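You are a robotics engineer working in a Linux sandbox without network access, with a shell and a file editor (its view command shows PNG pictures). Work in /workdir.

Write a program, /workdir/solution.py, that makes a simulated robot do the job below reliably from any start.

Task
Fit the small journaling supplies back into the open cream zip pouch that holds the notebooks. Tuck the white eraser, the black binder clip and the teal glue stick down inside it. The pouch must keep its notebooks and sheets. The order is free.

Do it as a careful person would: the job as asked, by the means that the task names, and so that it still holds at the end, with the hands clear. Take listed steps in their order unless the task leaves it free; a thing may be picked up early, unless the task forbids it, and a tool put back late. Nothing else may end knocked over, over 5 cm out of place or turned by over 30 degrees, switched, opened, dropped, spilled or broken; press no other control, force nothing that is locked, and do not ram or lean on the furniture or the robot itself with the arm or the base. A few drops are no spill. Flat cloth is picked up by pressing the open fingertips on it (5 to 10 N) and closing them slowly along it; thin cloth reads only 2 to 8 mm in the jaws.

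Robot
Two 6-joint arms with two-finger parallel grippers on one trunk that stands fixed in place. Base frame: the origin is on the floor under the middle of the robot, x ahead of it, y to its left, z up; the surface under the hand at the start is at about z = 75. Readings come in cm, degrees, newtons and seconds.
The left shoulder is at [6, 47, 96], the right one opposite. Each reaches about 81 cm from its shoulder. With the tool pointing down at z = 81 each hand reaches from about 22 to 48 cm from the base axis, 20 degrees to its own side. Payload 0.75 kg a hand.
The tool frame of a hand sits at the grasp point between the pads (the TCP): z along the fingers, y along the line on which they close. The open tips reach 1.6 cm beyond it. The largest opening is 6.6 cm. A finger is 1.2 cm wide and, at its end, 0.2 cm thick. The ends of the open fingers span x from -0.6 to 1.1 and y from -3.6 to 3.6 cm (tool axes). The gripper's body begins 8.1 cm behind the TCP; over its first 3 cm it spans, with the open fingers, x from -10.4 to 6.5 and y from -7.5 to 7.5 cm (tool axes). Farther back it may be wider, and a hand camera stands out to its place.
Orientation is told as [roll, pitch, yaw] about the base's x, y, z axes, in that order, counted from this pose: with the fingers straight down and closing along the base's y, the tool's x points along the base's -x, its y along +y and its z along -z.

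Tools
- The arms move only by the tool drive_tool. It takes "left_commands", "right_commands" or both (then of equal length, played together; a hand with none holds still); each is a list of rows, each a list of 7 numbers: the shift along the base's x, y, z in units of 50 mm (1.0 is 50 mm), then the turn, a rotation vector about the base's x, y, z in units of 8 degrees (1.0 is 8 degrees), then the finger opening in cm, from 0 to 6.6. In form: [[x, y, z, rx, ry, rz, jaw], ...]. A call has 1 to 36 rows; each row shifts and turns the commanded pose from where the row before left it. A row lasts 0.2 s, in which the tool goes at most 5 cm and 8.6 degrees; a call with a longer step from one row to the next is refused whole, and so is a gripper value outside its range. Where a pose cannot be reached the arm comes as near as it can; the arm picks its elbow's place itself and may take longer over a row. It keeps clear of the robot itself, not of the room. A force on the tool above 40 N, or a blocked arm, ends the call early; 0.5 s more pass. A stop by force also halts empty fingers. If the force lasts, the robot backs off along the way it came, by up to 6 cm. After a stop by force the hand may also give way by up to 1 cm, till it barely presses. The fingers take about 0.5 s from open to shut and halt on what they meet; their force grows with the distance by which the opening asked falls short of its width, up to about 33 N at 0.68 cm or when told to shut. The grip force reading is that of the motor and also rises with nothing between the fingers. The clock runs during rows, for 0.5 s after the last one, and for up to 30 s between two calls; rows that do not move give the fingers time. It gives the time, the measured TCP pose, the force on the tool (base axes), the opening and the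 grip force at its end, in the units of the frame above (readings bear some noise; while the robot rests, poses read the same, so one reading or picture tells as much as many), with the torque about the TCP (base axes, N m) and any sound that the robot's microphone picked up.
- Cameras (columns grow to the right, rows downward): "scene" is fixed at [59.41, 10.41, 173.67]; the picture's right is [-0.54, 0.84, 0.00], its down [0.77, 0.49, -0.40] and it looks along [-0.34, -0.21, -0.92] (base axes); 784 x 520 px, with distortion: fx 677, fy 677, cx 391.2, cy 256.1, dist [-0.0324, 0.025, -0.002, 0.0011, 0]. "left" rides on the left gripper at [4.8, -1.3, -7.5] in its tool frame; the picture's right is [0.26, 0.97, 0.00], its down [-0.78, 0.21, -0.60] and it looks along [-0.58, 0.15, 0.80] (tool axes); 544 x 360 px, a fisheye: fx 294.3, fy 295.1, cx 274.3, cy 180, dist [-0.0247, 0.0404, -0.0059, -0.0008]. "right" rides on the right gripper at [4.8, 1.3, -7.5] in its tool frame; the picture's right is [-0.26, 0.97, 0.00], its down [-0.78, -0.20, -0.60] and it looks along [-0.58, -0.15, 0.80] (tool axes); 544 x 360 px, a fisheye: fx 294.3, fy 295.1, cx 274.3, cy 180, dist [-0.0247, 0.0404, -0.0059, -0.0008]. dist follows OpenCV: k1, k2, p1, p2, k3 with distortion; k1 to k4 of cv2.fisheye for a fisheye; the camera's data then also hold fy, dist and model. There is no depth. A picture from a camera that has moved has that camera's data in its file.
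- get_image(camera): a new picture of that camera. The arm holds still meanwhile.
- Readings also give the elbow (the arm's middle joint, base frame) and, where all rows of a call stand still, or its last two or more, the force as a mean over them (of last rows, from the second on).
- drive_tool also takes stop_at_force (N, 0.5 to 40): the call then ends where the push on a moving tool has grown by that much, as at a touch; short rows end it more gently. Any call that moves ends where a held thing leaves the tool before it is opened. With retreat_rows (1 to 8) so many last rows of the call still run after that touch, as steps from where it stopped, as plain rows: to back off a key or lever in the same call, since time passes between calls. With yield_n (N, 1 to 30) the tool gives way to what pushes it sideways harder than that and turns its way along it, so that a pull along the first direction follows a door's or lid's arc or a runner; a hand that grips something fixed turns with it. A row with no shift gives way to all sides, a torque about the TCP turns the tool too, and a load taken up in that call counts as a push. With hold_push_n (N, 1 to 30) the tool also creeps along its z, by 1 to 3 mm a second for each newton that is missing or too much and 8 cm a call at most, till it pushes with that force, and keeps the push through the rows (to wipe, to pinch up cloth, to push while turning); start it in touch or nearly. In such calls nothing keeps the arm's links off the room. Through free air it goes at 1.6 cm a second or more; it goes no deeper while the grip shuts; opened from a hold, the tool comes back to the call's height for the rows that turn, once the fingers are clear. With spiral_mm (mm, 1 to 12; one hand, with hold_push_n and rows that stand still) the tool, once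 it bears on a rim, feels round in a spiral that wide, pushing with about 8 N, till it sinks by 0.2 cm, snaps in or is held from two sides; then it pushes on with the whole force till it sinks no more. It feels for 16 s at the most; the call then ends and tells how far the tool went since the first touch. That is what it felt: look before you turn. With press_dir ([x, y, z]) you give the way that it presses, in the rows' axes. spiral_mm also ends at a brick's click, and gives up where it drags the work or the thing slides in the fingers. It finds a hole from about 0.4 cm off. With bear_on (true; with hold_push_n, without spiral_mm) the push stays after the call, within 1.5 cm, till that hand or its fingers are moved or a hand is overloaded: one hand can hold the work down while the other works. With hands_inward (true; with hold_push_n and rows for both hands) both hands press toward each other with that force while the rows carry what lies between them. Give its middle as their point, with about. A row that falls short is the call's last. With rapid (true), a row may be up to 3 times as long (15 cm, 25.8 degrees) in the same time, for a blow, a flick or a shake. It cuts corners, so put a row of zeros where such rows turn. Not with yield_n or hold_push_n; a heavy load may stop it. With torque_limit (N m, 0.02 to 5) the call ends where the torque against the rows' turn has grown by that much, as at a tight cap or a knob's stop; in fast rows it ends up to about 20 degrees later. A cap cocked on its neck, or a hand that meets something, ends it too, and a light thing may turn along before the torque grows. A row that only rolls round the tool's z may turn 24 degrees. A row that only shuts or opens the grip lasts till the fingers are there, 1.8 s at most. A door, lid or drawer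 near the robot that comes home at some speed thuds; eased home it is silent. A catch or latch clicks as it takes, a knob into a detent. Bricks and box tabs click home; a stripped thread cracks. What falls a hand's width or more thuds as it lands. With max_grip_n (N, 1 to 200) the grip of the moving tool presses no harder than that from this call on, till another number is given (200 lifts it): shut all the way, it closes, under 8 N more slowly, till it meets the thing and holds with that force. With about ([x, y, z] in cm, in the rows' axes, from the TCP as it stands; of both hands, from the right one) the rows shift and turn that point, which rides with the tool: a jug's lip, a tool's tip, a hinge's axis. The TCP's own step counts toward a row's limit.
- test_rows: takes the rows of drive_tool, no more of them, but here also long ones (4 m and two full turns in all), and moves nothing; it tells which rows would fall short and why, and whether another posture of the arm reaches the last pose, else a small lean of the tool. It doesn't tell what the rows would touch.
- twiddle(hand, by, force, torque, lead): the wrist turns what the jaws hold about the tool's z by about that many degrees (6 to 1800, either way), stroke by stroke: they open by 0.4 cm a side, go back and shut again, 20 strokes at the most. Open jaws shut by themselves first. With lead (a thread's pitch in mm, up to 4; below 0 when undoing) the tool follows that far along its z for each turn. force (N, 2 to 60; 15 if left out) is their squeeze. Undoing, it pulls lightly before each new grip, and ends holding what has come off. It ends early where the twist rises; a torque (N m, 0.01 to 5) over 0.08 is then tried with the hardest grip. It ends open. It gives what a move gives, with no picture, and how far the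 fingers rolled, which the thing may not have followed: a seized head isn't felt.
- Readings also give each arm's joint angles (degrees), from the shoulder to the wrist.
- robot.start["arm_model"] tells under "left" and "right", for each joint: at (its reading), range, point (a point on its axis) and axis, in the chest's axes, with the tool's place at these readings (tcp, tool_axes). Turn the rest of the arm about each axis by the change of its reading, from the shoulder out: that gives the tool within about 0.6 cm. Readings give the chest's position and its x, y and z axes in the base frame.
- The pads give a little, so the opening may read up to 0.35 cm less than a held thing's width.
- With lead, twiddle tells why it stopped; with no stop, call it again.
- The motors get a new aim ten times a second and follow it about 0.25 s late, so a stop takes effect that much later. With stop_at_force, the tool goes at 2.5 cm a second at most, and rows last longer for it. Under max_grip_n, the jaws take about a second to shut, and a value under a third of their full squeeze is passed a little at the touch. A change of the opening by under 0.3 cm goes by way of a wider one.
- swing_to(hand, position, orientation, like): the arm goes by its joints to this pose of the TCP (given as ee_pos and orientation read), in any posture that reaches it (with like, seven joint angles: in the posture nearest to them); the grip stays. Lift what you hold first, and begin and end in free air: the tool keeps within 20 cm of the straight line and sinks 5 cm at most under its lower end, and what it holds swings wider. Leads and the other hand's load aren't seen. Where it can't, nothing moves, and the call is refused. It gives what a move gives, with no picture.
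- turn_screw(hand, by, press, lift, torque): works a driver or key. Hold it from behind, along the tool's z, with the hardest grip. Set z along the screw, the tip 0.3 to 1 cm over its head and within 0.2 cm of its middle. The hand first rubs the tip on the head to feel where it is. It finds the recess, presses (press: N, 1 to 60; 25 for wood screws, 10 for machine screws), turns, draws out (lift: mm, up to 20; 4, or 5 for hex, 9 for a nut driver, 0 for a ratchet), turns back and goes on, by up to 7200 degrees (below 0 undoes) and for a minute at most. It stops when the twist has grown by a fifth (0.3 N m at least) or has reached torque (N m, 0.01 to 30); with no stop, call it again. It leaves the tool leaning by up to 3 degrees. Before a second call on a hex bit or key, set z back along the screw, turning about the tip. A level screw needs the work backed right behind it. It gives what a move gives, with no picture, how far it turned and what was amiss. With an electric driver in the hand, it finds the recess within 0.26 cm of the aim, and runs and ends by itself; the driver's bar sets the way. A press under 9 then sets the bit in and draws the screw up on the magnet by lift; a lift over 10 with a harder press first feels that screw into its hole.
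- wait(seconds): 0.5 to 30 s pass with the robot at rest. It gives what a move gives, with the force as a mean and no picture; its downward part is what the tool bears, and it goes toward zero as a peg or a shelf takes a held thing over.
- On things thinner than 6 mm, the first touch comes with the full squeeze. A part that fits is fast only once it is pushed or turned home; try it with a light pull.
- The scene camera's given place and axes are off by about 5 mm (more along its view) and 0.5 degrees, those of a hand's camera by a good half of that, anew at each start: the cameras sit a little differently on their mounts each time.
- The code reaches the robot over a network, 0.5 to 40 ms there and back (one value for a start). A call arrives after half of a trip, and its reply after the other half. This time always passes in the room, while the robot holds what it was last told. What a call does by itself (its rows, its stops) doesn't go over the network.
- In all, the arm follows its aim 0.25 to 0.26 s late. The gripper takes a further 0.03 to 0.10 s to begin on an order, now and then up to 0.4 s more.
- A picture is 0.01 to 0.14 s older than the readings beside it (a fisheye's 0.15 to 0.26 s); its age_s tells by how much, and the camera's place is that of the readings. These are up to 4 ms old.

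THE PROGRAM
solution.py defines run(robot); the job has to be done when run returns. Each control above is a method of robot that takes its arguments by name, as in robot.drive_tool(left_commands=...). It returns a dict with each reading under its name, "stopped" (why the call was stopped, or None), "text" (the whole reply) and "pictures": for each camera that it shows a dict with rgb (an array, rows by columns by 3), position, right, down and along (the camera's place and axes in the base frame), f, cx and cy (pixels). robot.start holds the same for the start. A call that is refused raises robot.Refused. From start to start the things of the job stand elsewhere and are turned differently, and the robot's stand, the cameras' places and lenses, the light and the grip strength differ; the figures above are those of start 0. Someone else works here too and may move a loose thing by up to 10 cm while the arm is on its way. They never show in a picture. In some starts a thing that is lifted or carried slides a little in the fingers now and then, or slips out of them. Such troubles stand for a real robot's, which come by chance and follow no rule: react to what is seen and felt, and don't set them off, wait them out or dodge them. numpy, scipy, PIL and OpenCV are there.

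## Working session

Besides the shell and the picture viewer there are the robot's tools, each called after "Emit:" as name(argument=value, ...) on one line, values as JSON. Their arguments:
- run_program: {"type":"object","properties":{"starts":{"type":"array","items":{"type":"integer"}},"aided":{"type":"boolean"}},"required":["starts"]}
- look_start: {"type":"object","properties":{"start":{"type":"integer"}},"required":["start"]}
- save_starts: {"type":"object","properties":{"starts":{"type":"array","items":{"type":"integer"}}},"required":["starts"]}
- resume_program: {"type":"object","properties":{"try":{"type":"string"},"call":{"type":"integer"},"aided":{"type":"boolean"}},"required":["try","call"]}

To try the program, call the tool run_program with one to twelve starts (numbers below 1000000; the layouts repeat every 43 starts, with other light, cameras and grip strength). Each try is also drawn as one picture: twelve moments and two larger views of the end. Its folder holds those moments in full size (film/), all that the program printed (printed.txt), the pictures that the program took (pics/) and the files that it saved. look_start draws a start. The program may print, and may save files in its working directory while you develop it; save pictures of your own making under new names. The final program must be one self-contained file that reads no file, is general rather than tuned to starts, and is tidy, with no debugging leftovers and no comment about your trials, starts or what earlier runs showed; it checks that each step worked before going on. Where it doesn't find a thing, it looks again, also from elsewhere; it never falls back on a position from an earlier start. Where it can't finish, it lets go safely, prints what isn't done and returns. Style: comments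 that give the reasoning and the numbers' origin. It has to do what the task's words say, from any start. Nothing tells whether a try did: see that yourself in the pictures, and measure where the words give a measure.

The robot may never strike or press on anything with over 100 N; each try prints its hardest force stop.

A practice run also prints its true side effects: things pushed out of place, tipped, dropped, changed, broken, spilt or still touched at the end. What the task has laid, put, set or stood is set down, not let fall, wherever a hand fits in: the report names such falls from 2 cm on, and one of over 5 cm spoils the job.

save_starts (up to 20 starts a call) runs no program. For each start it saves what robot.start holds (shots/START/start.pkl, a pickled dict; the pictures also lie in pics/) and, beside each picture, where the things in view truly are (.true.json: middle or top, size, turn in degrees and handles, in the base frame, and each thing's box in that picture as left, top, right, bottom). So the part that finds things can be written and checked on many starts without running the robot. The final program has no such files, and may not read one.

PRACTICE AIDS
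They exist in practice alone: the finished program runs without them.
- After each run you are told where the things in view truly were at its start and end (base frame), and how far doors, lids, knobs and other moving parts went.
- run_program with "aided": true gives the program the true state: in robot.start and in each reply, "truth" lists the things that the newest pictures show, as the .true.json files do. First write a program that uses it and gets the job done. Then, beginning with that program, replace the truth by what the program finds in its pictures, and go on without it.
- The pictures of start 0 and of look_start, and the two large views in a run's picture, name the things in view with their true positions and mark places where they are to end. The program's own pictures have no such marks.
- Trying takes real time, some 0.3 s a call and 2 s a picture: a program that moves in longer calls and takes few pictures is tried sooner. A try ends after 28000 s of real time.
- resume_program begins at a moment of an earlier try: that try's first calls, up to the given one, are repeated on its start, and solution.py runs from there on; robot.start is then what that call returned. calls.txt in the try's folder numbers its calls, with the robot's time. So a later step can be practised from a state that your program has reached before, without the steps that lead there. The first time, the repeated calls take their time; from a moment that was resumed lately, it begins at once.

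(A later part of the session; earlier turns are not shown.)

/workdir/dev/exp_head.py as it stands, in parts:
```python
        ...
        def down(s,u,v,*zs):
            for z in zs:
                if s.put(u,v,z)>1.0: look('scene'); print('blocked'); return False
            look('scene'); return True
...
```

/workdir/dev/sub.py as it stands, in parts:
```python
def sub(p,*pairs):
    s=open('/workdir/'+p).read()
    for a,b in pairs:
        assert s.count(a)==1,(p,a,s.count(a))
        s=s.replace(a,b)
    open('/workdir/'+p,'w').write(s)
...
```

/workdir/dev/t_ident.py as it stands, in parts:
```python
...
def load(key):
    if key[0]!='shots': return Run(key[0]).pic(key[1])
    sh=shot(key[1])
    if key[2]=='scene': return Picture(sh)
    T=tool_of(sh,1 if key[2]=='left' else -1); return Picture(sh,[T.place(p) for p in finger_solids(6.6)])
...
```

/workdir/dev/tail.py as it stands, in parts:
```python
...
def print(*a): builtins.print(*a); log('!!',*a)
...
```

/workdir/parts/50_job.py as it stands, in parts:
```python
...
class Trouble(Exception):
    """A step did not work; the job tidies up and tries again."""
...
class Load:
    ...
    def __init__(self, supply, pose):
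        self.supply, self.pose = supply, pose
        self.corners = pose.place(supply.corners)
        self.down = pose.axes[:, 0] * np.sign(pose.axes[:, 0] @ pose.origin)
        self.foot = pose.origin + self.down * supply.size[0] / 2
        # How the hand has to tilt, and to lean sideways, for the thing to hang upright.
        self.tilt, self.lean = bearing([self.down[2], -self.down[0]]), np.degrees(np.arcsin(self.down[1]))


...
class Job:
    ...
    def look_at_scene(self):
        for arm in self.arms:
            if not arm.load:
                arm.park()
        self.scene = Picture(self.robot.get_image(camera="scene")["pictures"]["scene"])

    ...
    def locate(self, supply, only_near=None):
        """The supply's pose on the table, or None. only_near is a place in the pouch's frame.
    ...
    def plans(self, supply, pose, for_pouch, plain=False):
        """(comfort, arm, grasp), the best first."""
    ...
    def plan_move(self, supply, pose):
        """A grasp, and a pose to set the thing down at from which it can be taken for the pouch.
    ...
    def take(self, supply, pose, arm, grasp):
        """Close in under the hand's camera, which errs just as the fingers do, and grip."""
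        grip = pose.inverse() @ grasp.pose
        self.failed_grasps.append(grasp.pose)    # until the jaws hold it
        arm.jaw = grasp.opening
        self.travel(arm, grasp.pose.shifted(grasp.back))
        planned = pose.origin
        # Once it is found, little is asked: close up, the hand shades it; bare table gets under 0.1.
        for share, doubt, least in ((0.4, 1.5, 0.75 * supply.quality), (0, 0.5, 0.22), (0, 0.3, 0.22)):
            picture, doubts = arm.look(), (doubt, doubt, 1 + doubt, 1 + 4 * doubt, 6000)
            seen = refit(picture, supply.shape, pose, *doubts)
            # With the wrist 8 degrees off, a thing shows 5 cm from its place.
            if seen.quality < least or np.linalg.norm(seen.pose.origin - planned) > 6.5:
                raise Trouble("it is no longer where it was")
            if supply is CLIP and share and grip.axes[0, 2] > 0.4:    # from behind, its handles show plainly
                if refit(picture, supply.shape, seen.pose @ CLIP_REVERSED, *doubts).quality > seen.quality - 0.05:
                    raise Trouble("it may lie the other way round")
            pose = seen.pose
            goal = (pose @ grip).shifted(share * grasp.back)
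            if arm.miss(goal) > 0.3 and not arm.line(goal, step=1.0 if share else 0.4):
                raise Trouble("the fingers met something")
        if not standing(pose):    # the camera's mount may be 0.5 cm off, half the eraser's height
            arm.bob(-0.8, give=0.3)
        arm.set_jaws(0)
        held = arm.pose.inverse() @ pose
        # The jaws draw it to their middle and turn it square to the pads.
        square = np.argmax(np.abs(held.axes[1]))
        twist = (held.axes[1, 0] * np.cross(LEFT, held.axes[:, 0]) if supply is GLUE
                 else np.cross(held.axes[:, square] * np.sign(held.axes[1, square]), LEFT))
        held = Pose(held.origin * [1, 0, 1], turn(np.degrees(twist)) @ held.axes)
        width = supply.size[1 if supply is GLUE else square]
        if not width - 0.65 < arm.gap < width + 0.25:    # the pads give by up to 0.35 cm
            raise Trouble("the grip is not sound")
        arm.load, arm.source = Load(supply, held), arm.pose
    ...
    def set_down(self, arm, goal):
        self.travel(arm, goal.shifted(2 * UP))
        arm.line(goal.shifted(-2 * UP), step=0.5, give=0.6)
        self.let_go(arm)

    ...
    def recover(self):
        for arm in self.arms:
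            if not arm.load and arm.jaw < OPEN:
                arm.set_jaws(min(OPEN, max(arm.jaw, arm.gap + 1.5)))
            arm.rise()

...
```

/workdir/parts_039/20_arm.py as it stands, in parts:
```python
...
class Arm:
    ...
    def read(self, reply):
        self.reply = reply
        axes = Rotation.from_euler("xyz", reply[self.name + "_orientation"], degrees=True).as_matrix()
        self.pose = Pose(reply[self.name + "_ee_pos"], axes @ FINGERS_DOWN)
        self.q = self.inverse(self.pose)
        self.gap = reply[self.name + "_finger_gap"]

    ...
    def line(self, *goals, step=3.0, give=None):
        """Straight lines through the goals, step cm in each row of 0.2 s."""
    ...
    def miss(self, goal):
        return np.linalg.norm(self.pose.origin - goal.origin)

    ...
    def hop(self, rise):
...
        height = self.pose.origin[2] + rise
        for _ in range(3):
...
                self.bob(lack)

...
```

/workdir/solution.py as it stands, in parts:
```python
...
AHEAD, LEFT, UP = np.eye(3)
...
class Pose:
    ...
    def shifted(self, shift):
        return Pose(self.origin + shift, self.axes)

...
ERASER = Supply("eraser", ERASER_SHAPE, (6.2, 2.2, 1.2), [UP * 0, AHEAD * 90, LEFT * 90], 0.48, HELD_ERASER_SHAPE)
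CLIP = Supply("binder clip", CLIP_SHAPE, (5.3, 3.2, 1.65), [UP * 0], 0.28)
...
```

```bash
cd /workdir && cat runs/040_start3/log.txt; cat runs/040_start3/calls.txt | tail -25; python - <<'EOF'
import pickle
R=pickle.load(open('/workdir/runs/040_start3/rec.pkl','rb'))
for r in R:
    if r['kind']=='drive': print(r['n'],r['who'][:2],r['rows'],r['cmd'].round(1),r['pos'],r['force'],r['stop'])
EOF
cat parts/20_arm.py
```

```text
== binder clip t=0
  003_scene cand bi 0.45/0.84@[ 34 -44]* true [35.0, -42.1, 75.8] 72.0
  006_right cand bi 0.45/0.87@[ 35 -43]* 0.26/0.14@[ 48 -33] true [35.0, -42.1, 75.8] 72.0
  006_right cand gl  
  006_right cand er 0.62/0.90@[ 32 -22]* 0.38/0.36@[ 23 -34] 
  003_scene sharpened er q0.70 r0.80 v1.00 d[ 0.5 -0.8  0. ] w[0. 0. 0.]
  003_scene sharpened bi q0.45 r0.84 v1.00 d[ 0.3  1.  -0. ] w[0. 0. 2.]
  located [ 34.5 -43.8  75.8] 160
  plan_move True 1.1 s
take right hd70 tilt15 open6.6 cost15.0 comfort20 q[  -3.   16.  139.   35.   26. -106.]
  009_right take bi q0.48 r0.69 v1.00 d[ 0.4 -1.6 -0.1] w[-0.  4.  3.]
  011_right take bi q0.56 r0.86 v1.00 d[-0.1 -0.  -0. ] w[ 1. -0. -0.]
  013_right take bi q0.48 r0.74 v0.84 d[-0.1  0.   0. ] w[ 0. -0. -0.]
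STOP 14 stopped in row 2 (right hand): the force on the tool passed its limit at 40 N (the readings are from after the stop); the commanded pose is now the measured one
!! trouble the fingers met something [6.61, 6.61]
== binder clip t=32.1
  017_scene find_pouch ca q0.58 r0.00 v1.00 d[ 0. -0.  0.] w[0. 0. 0.]
  017_scene cand bi 0.45/0.83@[ 34 -44]* true [35.0, -42.1, 75.8] 72.0
  020_right cand bi 0.44/0.84@[ 34 -42]* true [35.0, -42.1, 75.8] 72.0
  020_right cand gl  
  020_right cand er 0.63/0.83@[ 31 -21]* 
  017_scene sharpened er q0.70 r0.79 v1.00 d[ 1.7 -0.2 -0. ] w[ 0.  0. -0.]
  017_scene sharpened bi q0.45 r0.83 v1.00 d[-0.8  1.5  0. ] w[ 0.  0. -2.]
  located [ 34.5 -43.8  75.8] 165
  plan_move True 1.0 s
take right hd-105 tilt15 open6.6 cost15.0 comfort20 q[ 15.  20. 130. -21.  40. 137.]
  023_right take bi q0.45 r-0.19 v1.00 d[ 0.3 -1.8 -0.2] w[ 1.  3. -3.]
  025_right take bi q0.49 r0.69 v1.00 d[-0.2  0.1 -0.1] w[0. 1. 1.]
  027_right take bi q0.48 r0.54 v1.00 d[-0.1 -0.  -0. ] w[-0.  0.  0.]
STOP 28 stopped in row 3 (right hand): the force on the tool passed its limit at 55 N (the readings are from after the stop); the commanded pose is now the measured one
!! trouble the fingers met something [6.61, 6.61]
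cpu 20
7 22.2 s drive_tool
8 24.2 s drive_tool
9 24.2 s get_image
10 26.1 s drive_tool
11 26.1 s get_image
12 28.4 s drive_tool
13 28.4 s get_image
14 29.8 s drive_tool
15 32.1 s drive_tool
16 35.1 s drive_tool
17 35.1 s get_image
18 40.7 s drive_tool
19 41.6 s drive_tool
20 41.6 s get_image
21 51.2 s drive_tool
22 53.1 s drive_tool
23 53.1 s get_image
24 55.1 s drive_tool
25 55.1 s get_image
26 57.5 s drive_tool
27 57.5 s get_image
28 59.0 s drive_tool
29 61.3 s drive_tool
30 67.7 s drive_tool
31 67.7 s get_image
1 ['follow', 'swing'] 15 [  2.7  28.6 106.7] [  2.71  28.15 107.02] [-0.3 -9.3  4.8] None
2 ['follow', 'swing'] 15 [  2.7 -28.5 106.7] [  2.7  -28.36 106.75] [ 0.1 11.1  7.3] None
4 ['follow', 'swing'] 10 [ 26.7 -35.9  92.5] [ 26.66 -35.87  93.01] [-1.8  2.5  6.2] None
5 ['follow', 'line'] 2 [ 26.7 -35.9  92.5] [ 26.68 -35.97  92.92] [-0.3  0.9  6. ] None
7 ['follow', 'swing'] 14 [ 34.5 -44.9  92. ] [ 33.85 -45.03  92.05] [-12.2   2.   -0.3] None
8 ['follow', 'line'] 7 [ 34.2 -44.6  81.6] [ 34.22 -44.76  81.97] [ 2.5 -2.5  7.2] None
10 ['follow', 'line'] 5 [ 34.3 -42.4  78.5] [ 34.41 -42.61  78.99] [ 3.5 -2.1  7.3] None
12 ['follow', 'line'] 7 [ 35.1 -41.8  76.5] [ 34.47 -41.99  77.03] [-14.7  -7.7  26.6] None
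14 ['follow', 'line'] 2 [ 35.4 -41.9  76.3] [ 34.46 -42.02  77.01] [-1.1  0.1  6.5] stopped in row 2 (right hand): the force on the tool passed its limit at 40 N (the readings are from after the stop); the commanded pose is now the measured one
15 ['follow', 'line'] 9 [ 34.5 -42.1  93. ] [ 34.31 -42.11  92.29] [ -0.2   0.4 -10.9] None
16 ['follow', 'swing'] 12 [  2.9 -28.4 107.3] [  3.23 -28.52 107.  ] [  0.7   2.5 -10.2] None
18 ['follow', 'swing'] 14 [ 29.1 -42.7  91.6] [ 29.46 -42.71  92.06] [0.3 1.1 6.3] None
19 ['follow', 'line'] 2 [ 29.2 -43.2  91.6] [ 29.54 -43.17  92.02] [-1.7  0.7  4.2] None
21 ['follow', 'swing'] 16 [ 34.6 -42.5  92.1] [ 34.7  -42.59  92.  ] [-11.7  -4.3  -2.8] None
22 ['follow', 'line'] 7 [ 34.4 -42.8  81.7] [ 34.6  -42.73  82.22] [2.1 0.7 6.6] None
24 ['follow', 'line'] 5 [ 34.4 -41.4  78.2] [ 34.63 -41.54  78.59] [0.5 0.3 5.3] None
26 ['follow', 'line'] 7 [ 34.4 -42.2  76.2] [ 34.86 -41.93  77.14] [ 0.3  7.9 32.1] None
28 ['follow', 'line'] 3 [ 34.4 -42.5  75.7] [ 34.83 -41.89  77.17] [1.  1.2 4.5] stopped in row 3 (right hand): the force on the tool passed its limit at 55 N (the readings are from after the stop); the commanded pose is now the measured one
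29 ['follow', 'line'] 9 [ 34.8 -41.8  93.2] [ 34.62 -42.    92.24] [ -0.1   0.2 -10.6] None
30 ['follow', 'swing'] 29 [  2.8 -28.4 107.5] [  3.26 -28.31 107.  ] [ 0.   2.7 -7.8] None

# ---------------------------------------------------------------- the arms

OPEN = 6.6
CLEAR_HEIGHT = RIM + 3    # a hand may truly be 2 cm lower than read
# The hand's body in tool axes is a cross: the finger rail, a big bracket toward -x, the camera
# toward +x, and the wrist behind them. Extents from the robot's data sheet and the scene picture.
HAND_BODY = np.vstack([
    grid_points([-3.5, 0, 3], np.linspace(-7.5, 7.5, 9), [-8.1, -11]),
    grid_points([-10.4, -8, -6], [-2.6, 0, 2.6], [-8.6, -12]),
    grid_points([4, 6.4], [-2.4, 0, 2.4], [-7.2, -9]),
    grid_points([-3.5, 0, 3.5], [-3.5, 0, 3.5], [-15, -20])])


def finger_points(gap):
    """Outline of the two fingers, which thicken from 0.2 cm at the tip to 4 cm at the rail."""
    return np.array([(x, side * y, 1.6 - 9.7 * t) for t in np.linspace(0, 1, 8) for side in (-1, 1)
                     for y in (gap / 2, gap / 2 + 0.2 + 4 * t) for x in (-0.6 - t, 1.1 + t)])


def finger_solids(gap):
    """What hides the camera's view: each finger's wedge, and the round cover at its root."""
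    wedge = [(x, y, z) for z, xs, ys in ((1.7, (-0.2, 1.0), (0, 0.3)), (-4.5, (-1.3, 1.9), (0, 3.2))) for x in xs for y in ys]
    cover = [(0.4 + 2.1 * np.cos(a), y, -5.2 + 2.1 * np.sin(a)) for a in np.arange(12) * np.pi / 6 for y in (0.3, 4.2)]
    return [(np.array(part) + [0, gap / 2, 0]) * [1, side, 1] for part in (wedge, cover) for side in (-1, 1)]


class Arm:
    """One arm: closed-form kinematics, and moves that make up for its soft, sticking joints."""

    JOINTS = [0, 1, 3, 4, 5, 6]    # of the seven readings, the third is no real joint
    # Folded over the robot's own plate: out of the scene camera's view and of the other arm's way.
    PARKED = np.array([100.0, -32, 118, 0, 94, 0])

    def __init__(self, robot, name):
        self.robot, self.name = robot, name
        self.side = 1 if name == "left" else -1
        model = robot.start["arm_model"][name]
        _, shoulder, _, elbow, _, wrist, _ = np.array(model["point"])
        self.shoulder = shoulder + robot.start["chest position"]
        self.upper, self.fore = np.linalg.norm(elbow - shoulder), np.linalg.norm(wrist - elbow)
        self.hand = np.linalg.norm(model["tcp"] - wrist)
        outward = level(-self.side * model["at"][0])
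        self.crank = bearing([(elbow - shoulder)[2], (elbow - shoulder) @ outward]) - model["at"][1]
        self.limits = np.array(model["range"])[self.JOINTS].T
        self.jaw = OPEN
        self.read(robot.start)
        self.commanded, self.lead = self.pose, np.zeros(6)
        self.mount = self.pose.inverse() @ Picture(robot.start["pictures"][name]).camera
        self.load = self.source = None    # what it holds, and the pose at which it took it

    def look(self):
        parts = finger_solids(self.gap) + ([self.load.corners] if self.load else [])
        return Picture(self.robot.get_image(camera=self.name)["pictures"][self.name], map(self.pose.place, parts))

    def lowest(self, pose):
        """Height of the lowest point of the hand, and of what it holds, at this pose."""
        return pose.place(np.vstack([HAND_BODY, finger_points(self.jaw), *([self.load.corners] if self.load else [])]))[:, 2].min()

    def raised(self, pose):
        return pose.shifted(UP * max(0, CLEAR_HEIGHT - self.lowest(pose)))

    def forward(self, q):
        base = turn(-UP * self.side * q[0])
        fore = base @ turn(LEFT * (q[1] + q[2]))
        axes = fore @ turn(-UP * self.side * q[3]) @ turn(LEFT * q[4]) @ turn(-UP * self.side * q[5])
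        upper = base @ turn(LEFT * (q[1] + self.crank))
        return Pose(self.shoulder + self.upper * upper[:, 2] + self.fore * fore[:, 2] + self.hand * axes[:, 2], axes)

    def inverse(self, pose):
        """Joint angles with the elbow up and the wrist bent forward; an arm too short stretches."""
        wrist = pose.origin - self.hand * pose.axes[:, 2] - self.shoulder
        cosine = (wrist @ wrist - self.upper ** 2 - self.fore ** 2) / (2 * self.upper * self.fore)
        bend = np.arccos(np.clip(cosine, -1, 1))
        upper = (bearing([wrist[2], np.hypot(*wrist[:2])])
                 - bearing([self.upper + self.fore * np.cos(bend), self.fore * np.sin(bend)]))
        fore = upper + np.degrees(bend)
        rest = (turn(UP * bearing(wrist)) @ turn(LEFT * fore)).T @ pose.axes
        return np.array([-self.side * bearing(wrist), upper - self.crank, fore - upper + self.crank,
                         -self.side * bearing(rest[:, 2]), np.degrees(np.arccos(np.clip(rest[2, 2], -1, 1))),
                         -self.side * bearing([-rest[2, 0], rest[2, 1]])])

    def ease(self, pose):
        """Degrees left before a joint limit, a straight elbow or a straight wrist; below 0 out of reach."""
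        q = self.inverse(pose)
        return min((q - self.limits[0]).min() - 3, (self.limits[1] - q).min() - 3, q[2] - self.crank - 12, q[4] - 10)

    def read(self, reply):
        self.reply = reply
        axes = Rotation.from_euler("xyz", reply[self.name + "_orientation"], degrees=True).as_matrix()
        self.pose = Pose(reply[self.name + "_ee_pos"], axes @ FINGERS_DOWN)
        self.q = self.inverse(self.pose)
        self.gap = reply[self.name + "_finger_gap"]

    def play(self, pose):
        """How far each joint trails its command while it moves: friction, more with a long lever."""
        lever = (np.hypot(*(pose.origin - self.shoulder)[:2]) - 50) / 20
        return np.array([0.17, 1.15 + 0.18 * lever, 0.32, 0.2, 0.28, 0.24])

    def aim(self, q, lead):
        """The pose to command for these angles. The elbow follows a fifth of the shoulder's lead by itself."""
        return self.forward(q + lead - [0, 0, 0.2 * lead[1], 0, 0, 0])

    def rows_to(self, pose):
        """Rows of drive_tool (5 cm, 8 degrees a unit) that take the command on to this pose."""
        shift, spin = pose.origin - self.commanded.origin, turn_between(self.commanded.axes, pose.axes)
        count = int(max(1, np.ceil(np.linalg.norm(shift) / 4.9), np.ceil(np.linalg.norm(spin) / 8.4)))
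        self.commanded = pose
        return [[*map(float, shift / 5 / count), *map(float, spin / 8 / count), float(self.jaw)]] * count

    def drive(self, rows, **options):
        for first in range(0, len(rows), 36):
            self.read(self.robot.drive_tool(**{self.name + "_commands": rows[first:first + 36]}, **options))
            if self.reply["stopped"]:    # a stop resets the command to where the tool is
                self.commanded, self.lead = self.pose, np.zeros(6)
                return False
        return True

    def follow(self, path, give=None):
        """Go through these joint angles, each joint commanded ahead by its play. False if stopped.

        With give, it feels its way down: the force reading is mostly friction, but the soft arm
        falls behind by 1 cm for about 6.5 N. It stops, and eases off, once that lag has grown by give."""
        model = self.aim(self.q, self.lead)
        # What the command holds beyond the play is the sag under gravity: keep it.
        sag, twist = self.commanded.origin - model.origin, model.axes.T @ self.commanded.axes
        start, last, lead, run, rows, lags, arrived = self.q, self.q, self.lead, np.zeros(6), [], [], True
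        for q in [*path, path[-1]]:
            step, last = q - last, q
            run = np.where(run * step >= 0, run + step, step)
            lead = np.where(np.abs(run) > 0.12, np.sign(run) * self.play(self.forward(q)), lead)
            ahead = self.aim(q, lead)
            rows += self.rows_to(Pose(ahead.origin + sag, ahead.axes @ twist))
            if give:
                if not self.drive(rows):
                    return False
                lags.append(self.pose.origin[2] - self.forward(q).origin[2])
                rows, arrived = [], lags[-1] < min(0.25, np.median(lags)) + give
                if not arrived:
                    rows = self.rows_to(self.commanded.shifted(UP * lags[-1]))
                    break
        if not self.drive(rows):
            return False
        play = self.play(self.pose)
        self.lead = np.where(np.abs(self.q - start) > 0.25, np.sign(lead) * play,
                             np.clip(lead + last - self.q, -play, play))
        return arrived

    def line(self, *goals, step=3.0, give=None):
        """Straight lines through the goals, step cm in each row of 0.2 s."""
        path, here = [], self.pose
        for goal in goals:
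            shift, spin = goal.origin - here.origin, turn_between(here.axes, goal.axes)
            count = int(max(1, np.ceil(np.linalg.norm(shift) / step), np.ceil(np.linalg.norm(spin) / 7)))
            path += [self.inverse(Pose(here.origin + shift * k / count, turn(spin * k / count) @ here.axes))
                     for k in range(1, count + 1)]
            here = goal
        return self.follow(path, give)

    def miss(self, goal):
        return np.linalg.norm(self.pose.origin - goal.origin)

    def creep(self, goal):
        """A line in legs of 1 cm, each set out afresh from the reading, so that errors do not add up."""
        start = self.pose.origin
        for share in np.linspace(0, 1, int(self.miss(goal)) + 2)[1:]:
            leg = Pose(start + (goal.origin - start) * share, goal.axes)
            if not self.line(leg, step=0.4):    # in a stretched arm, friction alone can read as 40 N
                self.line(leg, step=0.25)

    def bob(self, rise, give=None):
        """Up or down by the shoulder alone. With the other joints at rest the lag is steady to
        0.1 cm, so a light touch shows, and nothing scrapes sideways on what is touched."""
        lever = np.hypot(*(self.pose.origin - self.shoulder)[:2])
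        heights = np.linspace(0, rise, int(abs(rise) / 0.2) + 2)[1:]
        return self.follow([self.q - [0, np.degrees(height / lever), 0, 0, 0, 0] for height in heights], give)

    def hop(self, rise):
        """Up by this, to within 0.15 cm, however much the shoulder sticks as it reverses."""
        height = self.pose.origin[2] + rise
        for _ in range(3):
            if (lack := height - self.pose.origin[2]) > 0.15:
                self.bob(lack)

    def joint_path(self, goal):
        """Even steps in joint space, each short enough for one row."""
        probe = [self.forward(q) for q in np.linspace(self.q, goal, 13)]
        rows = np.cumsum([0] + [max(np.linalg.norm(b.origin - a.origin) / 4.2,
                                    np.linalg.norm(turn_between(a.axes, b.axes)) / 7.6, 1e-3)
                                for a, b in zip(probe, probe[1:])])
        shares = np.interp(np.linspace(0, rows[-1], int(rows[-1]) + 2)[1:], rows, np.linspace(0, 1, 13))
        return [self.q + (goal - self.q) * share for share in shares]

    def rise(self):
        if self.lowest(self.pose) < CLEAR_HEIGHT - 1:
            self.line(self.raised(self.pose), step=2)

    def swing(self, goal):
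        """Up, then through joint space to these angles, the way arched to keep the hand high."""
        self.rise()
        path = self.joint_path(goal)
        for index, q in enumerate(path[:-1]):
            pose = self.forward(q)
            # Raised by the shoulder joint alone, which cannot run into a limit of the wrist.
            lack = max(0, CLEAR_HEIGHT - self.lowest(pose)) / np.hypot(*(pose.origin - self.shoulder)[:2])
            path[index] = q - np.array([0, np.degrees(lack), 0, 0, 0, 0])
        return self.follow(path)

    def park(self):
        if np.abs(self.q - self.PARKED).max() > 5:
            self.swing(self.PARKED)

    def set_jaws(self, opening):
        """A stop by force halts the fingers too, so the order is given again."""
        self.jaw = opening
        return any(self.drive(self.rows_to(self.commanded)) for _ in range(3))
```

View /workdir/runs/040_start3/film.png

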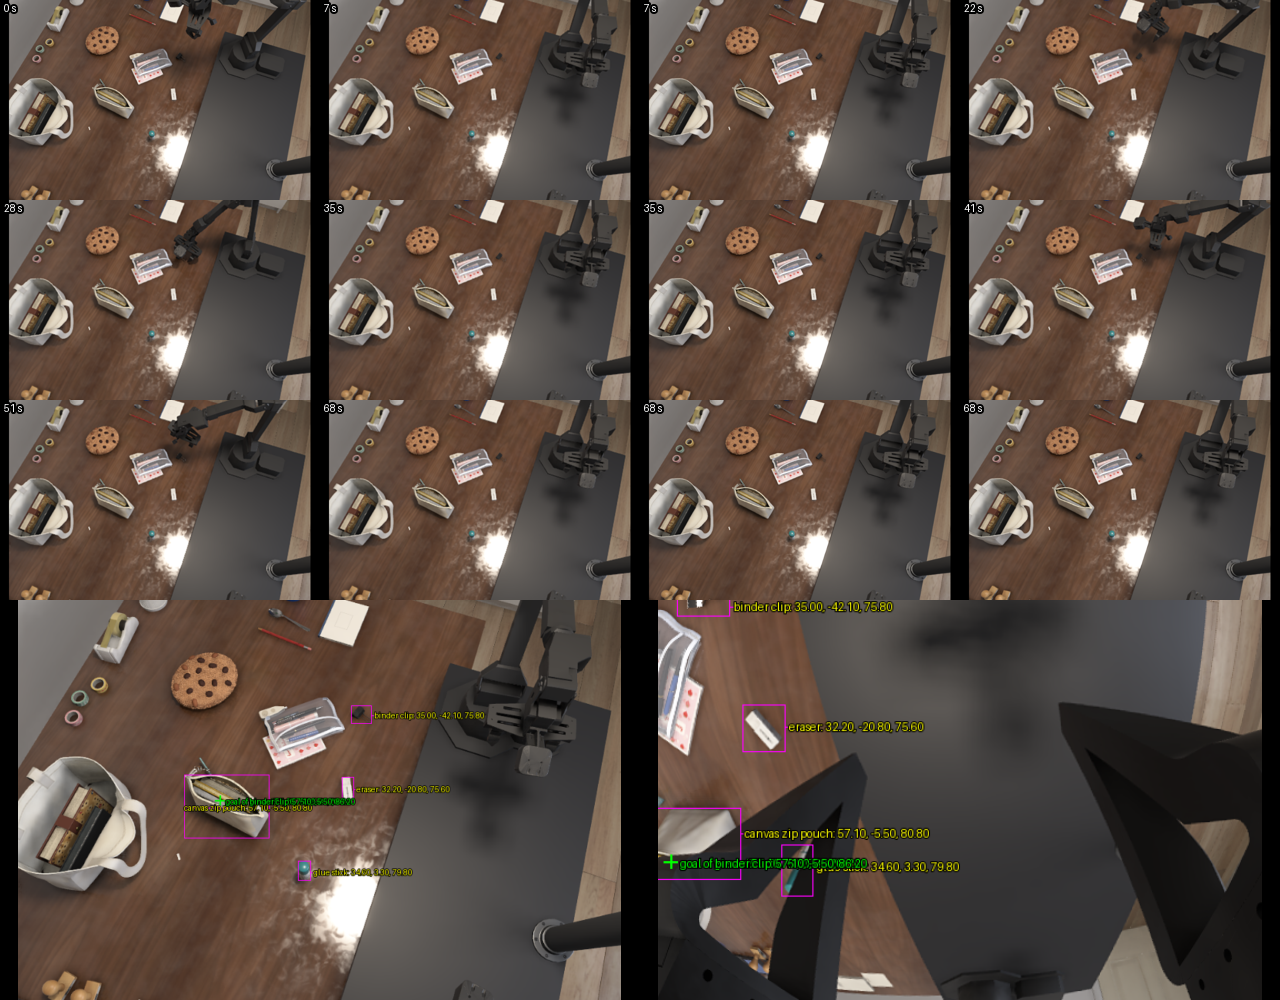

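```bash
cd /workdir && python - <<'EOF'
import pickle,glob,numpy as np
rows=[]
for f in sorted(glob.glob('/workdir/runs/0[234]*/rec.pkl')):
    n=f.split('/')[-2]
    if int(n[:3])<24: continue
    R=pickle.load(open(f,'rb'))
    for i,r in enumerate(R):
        if r['kind']=='drive' and r['who'][:3]==['follow','line','take']:
            p=r['pos']; lever=min(np.hypot(p[0]-6,p[1]-47),np.hypot(p[0]-6,p[1]+47))
            rows.append((n,r['n'],lever,p[2],r['cmd'][2],r['force'],bool(r['stop'])))
print(len(rows))
fz=np.array([r[5][2] for r in rows]); print(np.percentile(fz,[1,10,50,90,95,99]))
for r in rows:
    if r[5][2]>13 or r[6]: print(r[0],r[1],round(r[2]),r[3],round(r[4],1),r[5],r[6])
print()
rows=[]
for f in sorted(glob.glob('/workdir/runs/0[234]*/rec.pkl')):
    n=f.split('/')[-2]
    if int(n[:3])<24: continue
    R=pickle.load(open(f,'rb'))
    for i,r in enumerate(R):
        if r['kind']=='drive' and ('take' in r['who'] or 'set_down' in r['who']) and r['who'][:3]!=['follow','line','take'] and (r['force'][2]>18 or r['stop']):
            p=r['pos']; lever=min(np.hypot(p[0]-6,p[1]-47),np.hypot(p[0]-6,p[1]+47))
            print(n,r['n'],r['who'],round(lever),p[2],r['cmd'][2].round(1),r['force'],bool(r['stop']))
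EOF
cat runs/039_start193/printed.txt
```

```text
0
eraser: it slipped out of the fingers
eraser: it is no longer where it was
binder clip: it is no longer where it was
binder clip: the fingers met something
All three are in the pouch.Traceback (most recent call last):
  File "<stdin>", line 12, in <module>
    return _quantile_unchecked(
        a, q, axis, out, overwrite_input, method, keepdims, weights)
    return _ureduce(a,
                    func=_quantile_ureduce_func,
    ...<5 lines>...
                    overwrite_input=overwrite_input,
                    method=method)
    r = func(a, **kwargs)
    result = _quantile(arr,
                       quantiles=q,
    ...<2 lines>...
                       out=out,
                       weights=wgt)
    slices_having_nans = np.isnan(arr[-1, ...])
                                  ~~~^^^^^^^^^
IndexError: index -1 is out of bounds for axis 0 with size 0
```

```bash
cd /workdir && python - <<'EOF'
import pickle,glob,numpy as np
rows=[];other=[]
for f in sorted(glob.glob('/workdir/runs/0[234]*/rec.pkl')):
    n=f.split('/')[-2]
    if int(n[:3])<24: continue
    R=pickle.load(open(f,'rb'))
    for i,r in enumerate(R):
        if r['kind']!='drive' or 'who' not in r: continue
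        p=r['pos']; lever=min(np.hypot(p[0]-6,p[1]-47),np.hypot(p[0]-6,p[1]+47))
        if r['who'][:4]==['follow','line','g','take']:
            rows.append((n,r['n'],lever,p[2],r['cmd'][2],r['force'],bool(r['stop'])))
        elif p[2]<85 and (r['force'][2]>20 or r['stop']): other.append((n,r['n'],r['who'],round(lever),p[2],r['cmd'][2].round(1),r['force'],bool(r['stop'])))
print(len(rows))
fz=np.array([r[5][2] for r in rows]); print(np.percentile(fz,[1,10,50,90,95,99]))
for r in rows:
    if r[5][2]>13 or r[6]: print(r[0],r[1],round(r[2]),r[3],round(r[4],1),r[5],r[6])
print(len(other))
for o in other[:50]: print(*o)
EOF
cat runs/039_start193/calls.txt | wc -l; ls runs/039_start193/pics/*.png | xargs -n1 basename | tr '\n' ' '
```

```text
1072
[-10.9    -8.9     5.1     7.6    10.09   19.829]
024_start15 85 47 77.58 77.0 [ -7.4 -10.5  13.4] False
024_start15 170 39 77.34 76.0 [-14.   -6.   24.4] False
024_start18 84 51 76.76 75.5 [-10.8  11.9  14.7] False
025_start16 210 42 77.11 76.4 [-13.5 -14.2  14.7] False
025_start16 212 42 77.1 76.3 [-13.6 -15.9  15.2] False
025_start23 348 44 76.95 76.4 [ -2.6 -16.5  20.1] False
026_start29 739 51 77.42 75.9 [-4.9 -3.3 -1.2] True
026_start29 755 49 77.0 75.7 [ 4.2  0.3 14.5] False
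026_start29 757 49 76.99 75.6 [-18.   -3.3  13.9] False
027_start48 196 30 77.14 76.2 [-6.8 -4.7 17.4] False
028_start88 144 26 77.28 74.9 [-7.8 14.  19.9] False
028_start88 146 26 77.33 74.6 [ 3.8 -1.5  5.4] True
033_start136 361 52 76.66 74.9 [-10.5 -17.4  13.6] False
033_start138 168 34 76.8 75.7 [-12.7 -19.3  29.2] False
033_start138 170 34 76.87 75.5 [4.1 3.  0.9] True
033_start138 182 34 76.81 76.2 [-16.6 -16.9  24.3] False
033_start138 184 34 76.8 76.0 [-0.3 -0.8  3.1] True
033_start138 196 35 76.68 75.8 [-0.8  2.7 19.8] False
033_start138 198 35 76.71 75.4 [ 2.5  5.7 26.6] False
033_start138 232 35 76.85 76.3 [-14.1 -11.2  16.4] False
033_start142 197 28 76.68 75.6 [ 3.  -0.2 28. ] False
036_start194 90 48 76.65 76.0 [-12.9 -16.1  15.5] False
036_start194 92 48 76.58 75.8 [ -7.6 -13.   15.3] False
037_start171 217 40 77.01 76.2 [ -6.8 -16.6  13.9] False
037_start171 252 47 76.95 75.9 [-4.6 -9.1 21.5] False
037_start177 267 30 77.04 76.1 [ 3.3  0.2 16.1] False
037_start177 269 30 77.05 76.0 [-1.1 -1.7 20.8] False
038_start180 239 39 76.78 75.8 [ 4.8  5.  14.4] False
038_start185 220 28 76.65 75.9 [-11.7 -11.7  14.4] False
040_start196 12 52 77.04 76.5 [-13.7 -12.8  13.7] False
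040_start196 14 52 77.07 76.2 [-17.  -16.4  16.7] False
040_start3 12 29 77.03 76.5 [-14.7  -7.7  26.6] False
040_start3 14 29 77.01 76.3 [-1.1  0.1  6.5] True
040_start3 26 29 77.14 76.2 [ 0.3  7.9 32.1] False
040_start3 28 29 77.17 75.7 [1.  1.2 4.5] True
040_start37 50 40 76.88 75.9 [ 0.2 -1.6 13.4] False
040_start37 52 41 76.93 75.8 [-5.4 -6.9 14.6] False
90
024_start15 86 ['<genexpr>', 'set_jaws', 'take', 'g'] 47 77.49 77.0 [ 2.4 -0.9 -1.5] True
024_start15 171 ['<genexpr>', 'set_jaws', 'take', 'g'] 39 77.4 76.0 [ 4.9  2.5 -0.4] True
025_start16 215 ['follow', 'bob', 'g', 'take'] 42 77.1 75.8 [-11.  -16.9  21.1] False
025_start16 216 ['follow', 'bob', 'g', 'take'] 42 77.1 75.7 [ -8.8 -16.3  22.8] False
025_start21 124 ['follow', 'bob', 'g', 'take'] 28 77.08 76.0 [ 7.   1.1 20.3] False
025_start23 225 ['follow', 'line', 'g', 'rise'] 57 82.27 96.0 [2.3 2.5 5.4] True
025_start23 349 ['follow', 'bob', 'g', 'take'] 44 76.95 76.3 [  1.7 -15.1  23.1] False
025_start23 350 ['follow', 'bob', 'g', 'take'] 44 76.95 76.1 [ -8.5 -21.7  23.4] False
025_start23 351 ['follow', 'bob', 'g', 'take'] 44 76.95 76.0 [ -5.3 -18.7  26.4] False
025_start23 352 ['follow', 'bob', 'g', 'take'] 44 76.96 75.8 [ -3.2 -18.3  28.6] False
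025_start23 354 ['<genexpr>', 'set_jaws', 'take', 'g'] 44 76.95 76.4 [-3.5 -2.3  1.7] True
025_start29 238 ['follow', 'line', 'g', 'set_down'] 38 77.24 75.9 [-11.6 -12.3  25. ] False
026_start25 552 ['follow', 'line', 'g', 'set_down'] 42 77.71 76.6 [-8.1 13.1 23. ] False
026_start29 499 ['follow', 'line', 'g', 'set_down'] 38 77.3 73.5 [-14.  -11.7  25.8] False
026_start29 760 ['follow', 'bob', 'g', 'take'] 49 76.97 75.1 [-16.5  -3.6  21.9] False
026_start29 761 ['follow', 'bob', 'g', 'take'] 49 76.96 74.9 [-14.   -4.2  20.7] False
026_start29 763 ['<genexpr>', 'set_jaws', 'take', 'g'] 49 77.0 75.5 [5.5 2.2 1. ] True
026_start33 237 ['<genexpr>', 'set_jaws', 'take', 'g'] 50 76.62 75.5 [-1.   0.9 -0.7] True
026_start38 160 ['follow', 'line', 'g', 'rise'] 53 82.23 94.5 [3.6 1.7 4.9] True
027_start48 198 ['follow', 'bob', 'g', 'take'] 30 77.13 75.9 [-5.7 -4.  25. ] False
027_start48 199 ['follow', 'bob', 'g', 'take'] 30 77.12 75.8 [-8.9 -8.5 28.7] False
027_start48 200 ['follow', 'bob', 'g', 'take'] 30 77.12 75.6 [-8.  -7.5 31.8] False
027_start71 131 ['<genexpr>', 'set_jaws', 'take', 'g'] 42 76.49 75.4 [ 0.2 -0.8  0.3] True
028_start103 52 ['follow', 'bob', 'g', 'take'] 38 77.38 76.9 [-11.3   8.8  20.8] False
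028_start115 92 ['follow', 'line', 'g', 'set_down'] 38 76.99 75.7 [-12.2  12.5  20.1] False
028_start115 93 ['follow', 'line', 'g', 'set_down'] 38 77.02 75.2 [-15.2  16.8  29.5] False
028_start121 80 ['<genexpr>', 'set_jaws', 'take', 'g'] 46 77.39 77.1 [-0.8  1.7 -0.2] True
028_start87 233 ['follow', 'bob', 'g', 'take'] 47 77.32 76.3 [-10.1 -12.2  20.6] False
028_start98 80 ['<genexpr>', 'set_jaws', 'take', 'g'] 50 76.54 76.1 [-2.7 -6.1  0.3] True
028_start98 173 ['follow', 'line', 'g', 'set_down'] 35 77.18 74.7 [-11.4 -11.8  20.2] False
033_start131 98 ['follow', 'bob', 'g', 'g'] 34 77.25 76.2 [-8.4 14.8 20.1] False
033_start131 99 ['follow', 'bob', 'g', 'g'] 34 77.27 76.1 [-11.3  17.6  24. ] False
033_start131 310 ['follow', 'line', 'g', 'set_down'] 42 77.01 75.6 [-10.1 -16.8  23.3] False
033_start136 230 ['follow', 'bob', 'g', 'g'] 34 77.18 74.8 [-1.  -7.9 23. ] False
033_start136 231 ['follow', 'bob', 'g', 'g'] 34 77.18 74.6 [ 0.1 -7.3 24.6] False
033_start136 367 ['<genexpr>', 'set_jaws', 'take', 'g'] 52 76.67 75.0 [ 2.5  3.2 -1.8] True
033_start138 199 ['follow', 'bob', 'g', 'g'] 35 76.7 75.3 [ 2.2  6.9 28.3] False
033_start138 200 ['follow', 'bob', 'g', 'g'] 35 76.7 75.1 [ 1.5  6.  33. ] False
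033_start138 201 ['follow', 'bob', 'g', 'g'] 35 76.7 75.0 [-3.8  2.4 34.9] False
033_start138 202 ['follow', 'bob', 'g', 'g'] 35 76.7 74.8 [ 0.5  5.4 37. ] False
033_start138 203 ['follow', 'bob', 'g', 'g'] 35 76.71 75.4 [ 6.5 10.4 23.4] False
033_start138 204 ['<genexpr>', 'set_jaws', 'take', 'g'] 35 76.69 75.4 [1.9 3.1 2.3] True
033_start138 216 ['follow', 'line', 'g', 'set_down'] 36 76.69 75.2 [-4.8 -1.6 26.6] False
033_start138 218 ['<genexpr>', 'set_jaws', 'let_go', 'set_down'] 35 76.71 76.1 [0.8 4.  1.2] True
033_start138 237 ['follow', 'bob', 'g', 'g'] 35 76.9 75.5 [-1.3 -9.5 25. ] False
033_start138 238 ['follow', 'bob', 'g', 'g'] 35 76.89 75.3 [ 0.2 -7.6 25.4] False
033_start140 442 ['follow', 'line', 'g', 'travel'] 52 82.68 79.4 [ 0.3 -3.9 27.6] False
033_start140 443 ['follow', 'line', 'g', 'set_down'] 52 82.57 78.9 [ 1.  -2.1 29.3] False
033_start140 444 ['follow', 'line', 'g', 'set_down'] 52 82.48 78.4 [ 2.7 -2.5 30.6] False
033_start140 445 ['follow', 'line', 'g', 'set_down'] 52 82.35 78.0 [-5.2 -8.5 33.4] False
428
000_left.png 000_right.png 000_scene.png 004_scene.png 008_left.png 014_right.png 016_right.png 018_right.png 027_right.png 030_right.png 032_right.png 093_scene.png 095_scene.png 099_right.png 103_right.png 105_right.png 107_right.png 124_scene.png 127_right.png 131_right.png 133_right.png 135_right.png 160_scene.png 163_right.png 167_right.png 169_right.png 173_scene.png 176_right.png 180_right.png 182_right.png 184_right.png 196_right.png 198_right.png 201_right.png 261_scene.png 264_right.png 266_scene.png 269_right.png 272_right.png 274_right.png 278_scene.png 281_right.png 284_right.png 286_right.png 289_right.png 293_scene.png 296_right.png 299_right.png 301_right.png 303_right.png 328_scene.png 331_right.png 334_right.png 336_right.png 338_right.png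 351_right.png 353_right.png 355_right.png 462_scene.png 464_scene.png 467_right.png 469_scene.png 
```

```bash
cd /workdir && python - <<'EOF'
exec(open('/workdir/dev/sub.py').read())
sub('parts/50_job.py',
("np.degrees(np.arcsin(self.down[1]))","np.degrees(np.arcsin(np.clip(self.down[1], -1, 1)))"),
("        planned = pose.origin\n","        planned, floor = pose.origin, 0\n"),
("""            goal = (pose @ grip).shifted(share * grasp.back)
            if arm.miss(goal) > 0.3 and not arm.line(goal, step=1.0 if share else 0.4):
                raise Trouble("the fingers met something")
""","""            goal = (pose @ grip).shifted(share * grasp.back)
            goal = goal.shifted(UP * max(0, floor - goal.origin[2]))
            if arm.miss(goal) > 0.3 and not arm.line(goal, step=1.0 if share else 0.4):
                raise Trouble("the fingers met something")
            if not share and arm.bears():    # the table is higher than it seemed: ease off, and aim no lower
                arm.hop(0.2)
                floor = arm.pose.origin[2]
"""))
sub('parts/20_arm.py',
("""    def creep(self, goal):""","""    def bears(self):
        \"\"\"Whether the hand rests on something; on the way down, friction alone reads as up to 10 N.\"\"\"
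        return self.reply[self.name + "_contact_force"][2] > 13

    def creep(self, goal):"""))
EOF
sh build.sh && cat >> solution.py <<'EOF'

# ---- practice only: move the clip twice, first with the lengthwise grasp, then take it as usual
_grasps=grasps
def grasps(supply,pose,for_pouch):
    for g in _grasps(supply,pose,for_pouch):
        if for_pouch or not _S.get('long') or abs(g.pose.axes[:,1]@pose.axes[:,1])<0.5: yield g
def _run(robot):
    job=Job(robot)
    for sup,long in ((CLIP,True),(CLIP,False),(ERASER,False)):
        _S['long']=long
        try:
            pose=job.locate(sup)
            if not pose: print('not seen'); break
            if long:
                move=job.plan_move(sup,pose)
                if not move: print('no move'); continue
                arm,grasp,there=move
            else:
                _,arm,grasp=(job.plans(sup,pose,True) or job.plans(sup,pose,False))[0]; there=None
            job.take(sup,pose,arm,grasp)
            g=arm.gap
            job.set_down(arm,there or arm.source)
            print(sup.name,'moved; gap',g,'cost',grasp.cost)
        except (Trouble,robot.Refused) as e:
            print('trouble',e,[a.gap for a in job.arms]); job.recover()
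    job.look_at_scene()
EOF
python -c "import ast;ast.parse(open('solution.py').read())"
```

```text
(no output)
```

Emit:
run_program(starts=[3,138,142,193], aided=true)

```text
start 3: the program ran to its end; ended at 135 s after 83 calls; force stops 0; side effects: none; picture: runs/041_start3/film.png
truly, at the start (base frame, cm): glue stick middle [34.6, 3.3, 79.8], turned 26.0 degrees; canvas zip pouch middle [57.1, -5.5, 80.8]; eraser middle [32.2, -20.8, 75.6], turned -65.0 degrees; binder clip middle [35.0, -42.1, 75.8], turned 72.0 degrees; index card middle [39.8, 61.0, 75.0], its own corners [[36.1, 66.2, 75.0], [36.1, 55.7, 75.0], [43.5, 55.7, 75.0], [43.5, 66.2, 75.0]], 100% lying open; chipboard card middle [55.0, 48.0, 75.1], turned -86.0 degrees; sketch pad middle [51.0, 64.0, 75.4], turned -90.0 degrees; rubber stamp middle [69.5, 45.0, 78.9], turned -82.0 degrees; ink pad middle [71.0, 56.5, 75.8], turned -90.0 degrees; pen middle [46.0, -32.1, 76.0], turned -142.0 degrees; mesh pen pouch middle [48.2, -33.5, 76.5]; brush pen middle [48.7, -32.7, 76.1], turned 43.0 degrees; highlighter middle [50.9, -33.7, 76.5], turned 43.0 degrees; pink sticker book cover middle [49.4, -28.4, 75.5], turned to -0.0 degrees (shut 0.0, open 180.0); rubber stamp middle [76.0, 45.5, 78.9], turned -96.0 degrees; pink sticker book middle [49.3, -28.3, 75.2], turned -45.0 degrees
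truly, at the end (base frame, cm): glue stick middle [34.6, 3.3, 79.8], turned 26.0 degrees; canvas zip pouch middle [57.1, -5.5, 80.8]; eraser middle [32.0, -20.9, 75.6], turned -64.0 degrees; binder clip middle [37.0, -18.7, 75.8], turned 12.0 degrees
truly, parts that move: pink sticker book cover turns from 0 (shut) to 180 (open) degrees: -0 at the start, -0 to -0 on the way, -0 at the end; grey notebook cover turns from 0 (shut) to 180 (open) degrees: -0 at the start, -0 to -0 on the way, -0 at the end; yellow notebook cover turns from 0 (shut) to 180 (open) degrees: 0 at the start, 0 to 0 on the way, 0 at the end
binder clip moved; gap 5.1 cost 15.0
trouble it is no longer where it was [6.61, 6.58]
eraser moved; gap 2.12 cost 5.3999999999999995

start 138: the program ran to its end; ended at 137 s after 96 calls; force stops 0; side effects: none; picture: runs/041_start138/film.png
truly, at the start (base frame, cm): glue stick middle [33.7, 13.7, 79.8], turned 144.0 degrees; canvas zip pouch middle [57.1, -0.5, 80.8]; eraser middle [24.8, 11.2, 75.6], turned 82.0 degrees; binder clip middle [32.6, -22.7, 75.8], turned -9.0 degrees; white memo book cover middle [58.0, 1.7, 80.4], turned to -0.0 degrees (shut 0.0, open 180.0); black sticker album cover middle [57.9, 2.2, 80.0], turned to -0.0 degrees (shut 0.0, open 180.0); black sticker album middle [57.9, 1.9, 79.9], turned -97.0 degrees; white memo book middle [57.9, 1.0, 80.3], turned -90.0 degrees; sticker sheet middle [56.3, -3.0, 80.7], its own corners [[50.5, -2.3, 75.1], [62.0, -3.9, 75.1], [62.1, -3.5, 86.2], [50.6, -2.0, 86.2]], 10% lying open; yellow notebook cover middle [57.8, 0.1, 80.7], turned to 0.0 degrees (shut 0.0, open 180.0); sticker sheet middle [56.3, -2.8, 80.5], its own corners [[50.2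, -2.1, 75.1], [62.3, -3.7, 75.1], [62.4, -3.5, 85.9], [50.3, -1.9, 85.9]], 10% lying open; kraft card middle [56.6, -3.2, 80.7], its own corners [[52.2, -2.8, 75.1], [61.1, -3.9, 75.1], [61.1, -3.5, 86.3], [52.2, -2.4, 86.3]], 12% lying open; grey notebook cover middle [57.2, -1.2, 80.3], turned to -0.0 degrees (shut 0.0, open 180.0); yellow notebook middle [57.7, -0.6, 80.8], turned 82.0 degrees; pen middle [46.0, -27.1, 76.0], turned -142.0 degrees; grey notebook middle [57.0, -2.0, 80.2], turned 83.0 degrees
truly, at the end (base frame, cm): glue stick middle [33.6, 13.5, 79.8], turned 145.0 degrees; canvas zip pouch middle [57.1, -0.5, 80.8]; eraser middle [24.8, 11.2, 75.6], turned 82.0 degrees; binder clip middle [39.7, -23.8, 75.8], turned -16.0 degrees
truly, parts that move: white memo book cover turns from 0 (shut) to 180 (open) degrees: -0 at the start, -0 to -0 on the way, -0 at the end; black sticker album cover turns from 0 (shut) to 180 (open) degrees: -0 at the start, -0 to -0 on the way, -0 at the end; yellow notebook cover turns from 0 (shut) to 180 (open) degrees: 0 at the start, 0 to 0 on the way, 0 at the end; grey notebook cover turns from 0 (shut) to 180 (open) degrees: -0 at the start, -0 to -0 on the way, -0 at the end; pink sticker book cover turns from 0 (shut) to 180 (open) degrees: -0 at the start, -0 to -0 on the way, -0 at the end
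binder clip moved; gap 5.09 cost 15.0
binder clip moved; gap 3.1 cost 0.0
trouble the grip is not sound [0.0, 6.59]

start 142: the program ran to its end; ended at 167 s after 108 calls; force stops 0; side effects: none; picture: runs/041_start142/film.png
truly, at the start (base frame, cm): glue stick middle [40.0, 12.5, 79.8], turned -4.0 degrees; canvas zip pouch middle [62.1, -5.5, 80.8]; eraser middle [37.4, -28.1, 75.6], turned -41.0 degrees; binder clip middle [27.0, -27.3, 75.8], turned -53.0 degrees; pen middle [51.0, -32.1, 76.0], turned -142.0 degrees; sticker sheet middle [61.3, -7.9, 80.7], its own corners [[55.5, -7.3, 75.1], [67.0, -8.9, 75.1], [67.1, -8.5, 86.2], [55.6, -7.0, 86.2]], 10% lying open; sticker sheet middle [61.3, -7.8, 80.5], its own corners [[55.2, -7.1, 75.1], [67.3, -8.7, 75.1], [67.4, -8.5, 85.9], [55.3, -6.9, 85.9]], 10% lying open; kraft card middle [61.6, -8.2, 80.7], its own corners [[57.2, -7.8, 75.1], [66.1, -8.9, 75.1], [66.1, -8.5, 86.3], [57.2, -7.4, 86.3]], 12% lying open; white memo book cover middle [63.0, -3.3, 80.4], turned to -0.0 degrees (shut 0.0, open 180.0); grey notebook cover middle [62.2, -6.2, 80.3], turned to -0.0 degrees (shut 0.0, open 180.0); yellow notebook cover middle [62.8, -4.9, 80.7], turned to 0.0 degrees (shut 0.0, open 180.0); white memo book middle [62.9, -3.9, 80.3], turned -90.0 degrees; black sticker album cover middle [62.9, -2.8, 80.0], turned to -0.0 degrees (shut 0.0, open 180.0); black sticker album middle [62.9, -3.0, 79.9], turned -97.0 degrees; grey notebook middle [62.0, -7.0, 80.2], turned 83.0 degrees; yellow notebook middle [62.7, -5.6, 80.8], turned 82.0 degrees
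truly, at the end (base frame, cm): glue stick middle [40.0, 12.5, 79.8], turned -4.0 degrees; canvas zip pouch middle [62.1, -5.5, 80.8]; eraser middle [37.6, -28.0, 75.6], turned -41.0 degrees; binder clip middle [35.3, -11.8, 75.8], turned 6.0 degrees
truly, parts that move: white memo book cover turns from 0 (shut) to 180 (open) degrees: -0 at the start, -0 to -0 on the way, -0 at the end; grey notebook cover turns from 0 (shut) to 180 (open) degrees: -0 at the start, -0 to -0 on the way, -0 at the end; yellow notebook cover turns from 0 (shut) to 180 (open) degrees: 0 at the start, 0 to 0 on the way, 0 at the end; black sticker album cover turns from 0 (shut) to 180 (open) degrees: -0 at the start, -0 to -0 on the way, -0 at the end; pink sticker book cover turns from 0 (shut) to 180 (open) degrees: -0 at the start, -0 to -0 on the way, -0 at the end
binder clip moved; gap 5.1 cost 15.0
binder clip moved; gap 3.1 cost 0.0
eraser moved; gap 2.11 cost 0.0

start 193: the program ran to its end; ended at 134 s after 83 calls; force stops 1, the hardest at 47 N; side effects: none; picture: runs/041_start193/film.png
truly, at the start (base frame, cm): glue stick middle [37.3, 15.2, 79.8], turned 60.0 degrees; canvas zip pouch middle [67.1, -5.5, 80.8]; eraser middle [32.3, -14.4, 75.6], turned 112.0 degrees; binder clip middle [24.8, -28.6, 75.8], turned 118.0 degrees; pen middle [56.0, -32.1, 76.0], turned -142.0 degrees
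truly, at the end (base frame, cm): glue stick middle [37.3, 15.2, 79.8], turned 60.0 degrees; canvas zip pouch middle [67.1, -5.5, 80.8]; eraser middle [32.3, -14.3, 75.6], turned 110.0 degrees; binder clip middle [24.2, -27.9, 75.8], turned 102.0 degrees
truly, parts that move: pink sticker book cover turns from 0 (shut) to 180 (open) degrees: -0 at the start, -0 to -0 on the way, -0 at the end; grey notebook cover turns from 0 (shut) to 180 (open) degrees: -0 at the start, -0 to -0 on the way, -0 at the end
trouble the fingers met something [6.61, 6.55]
binder clip moved; gap 3.11 cost 7.0
eraser moved; gap 2.1 cost 0.0
```

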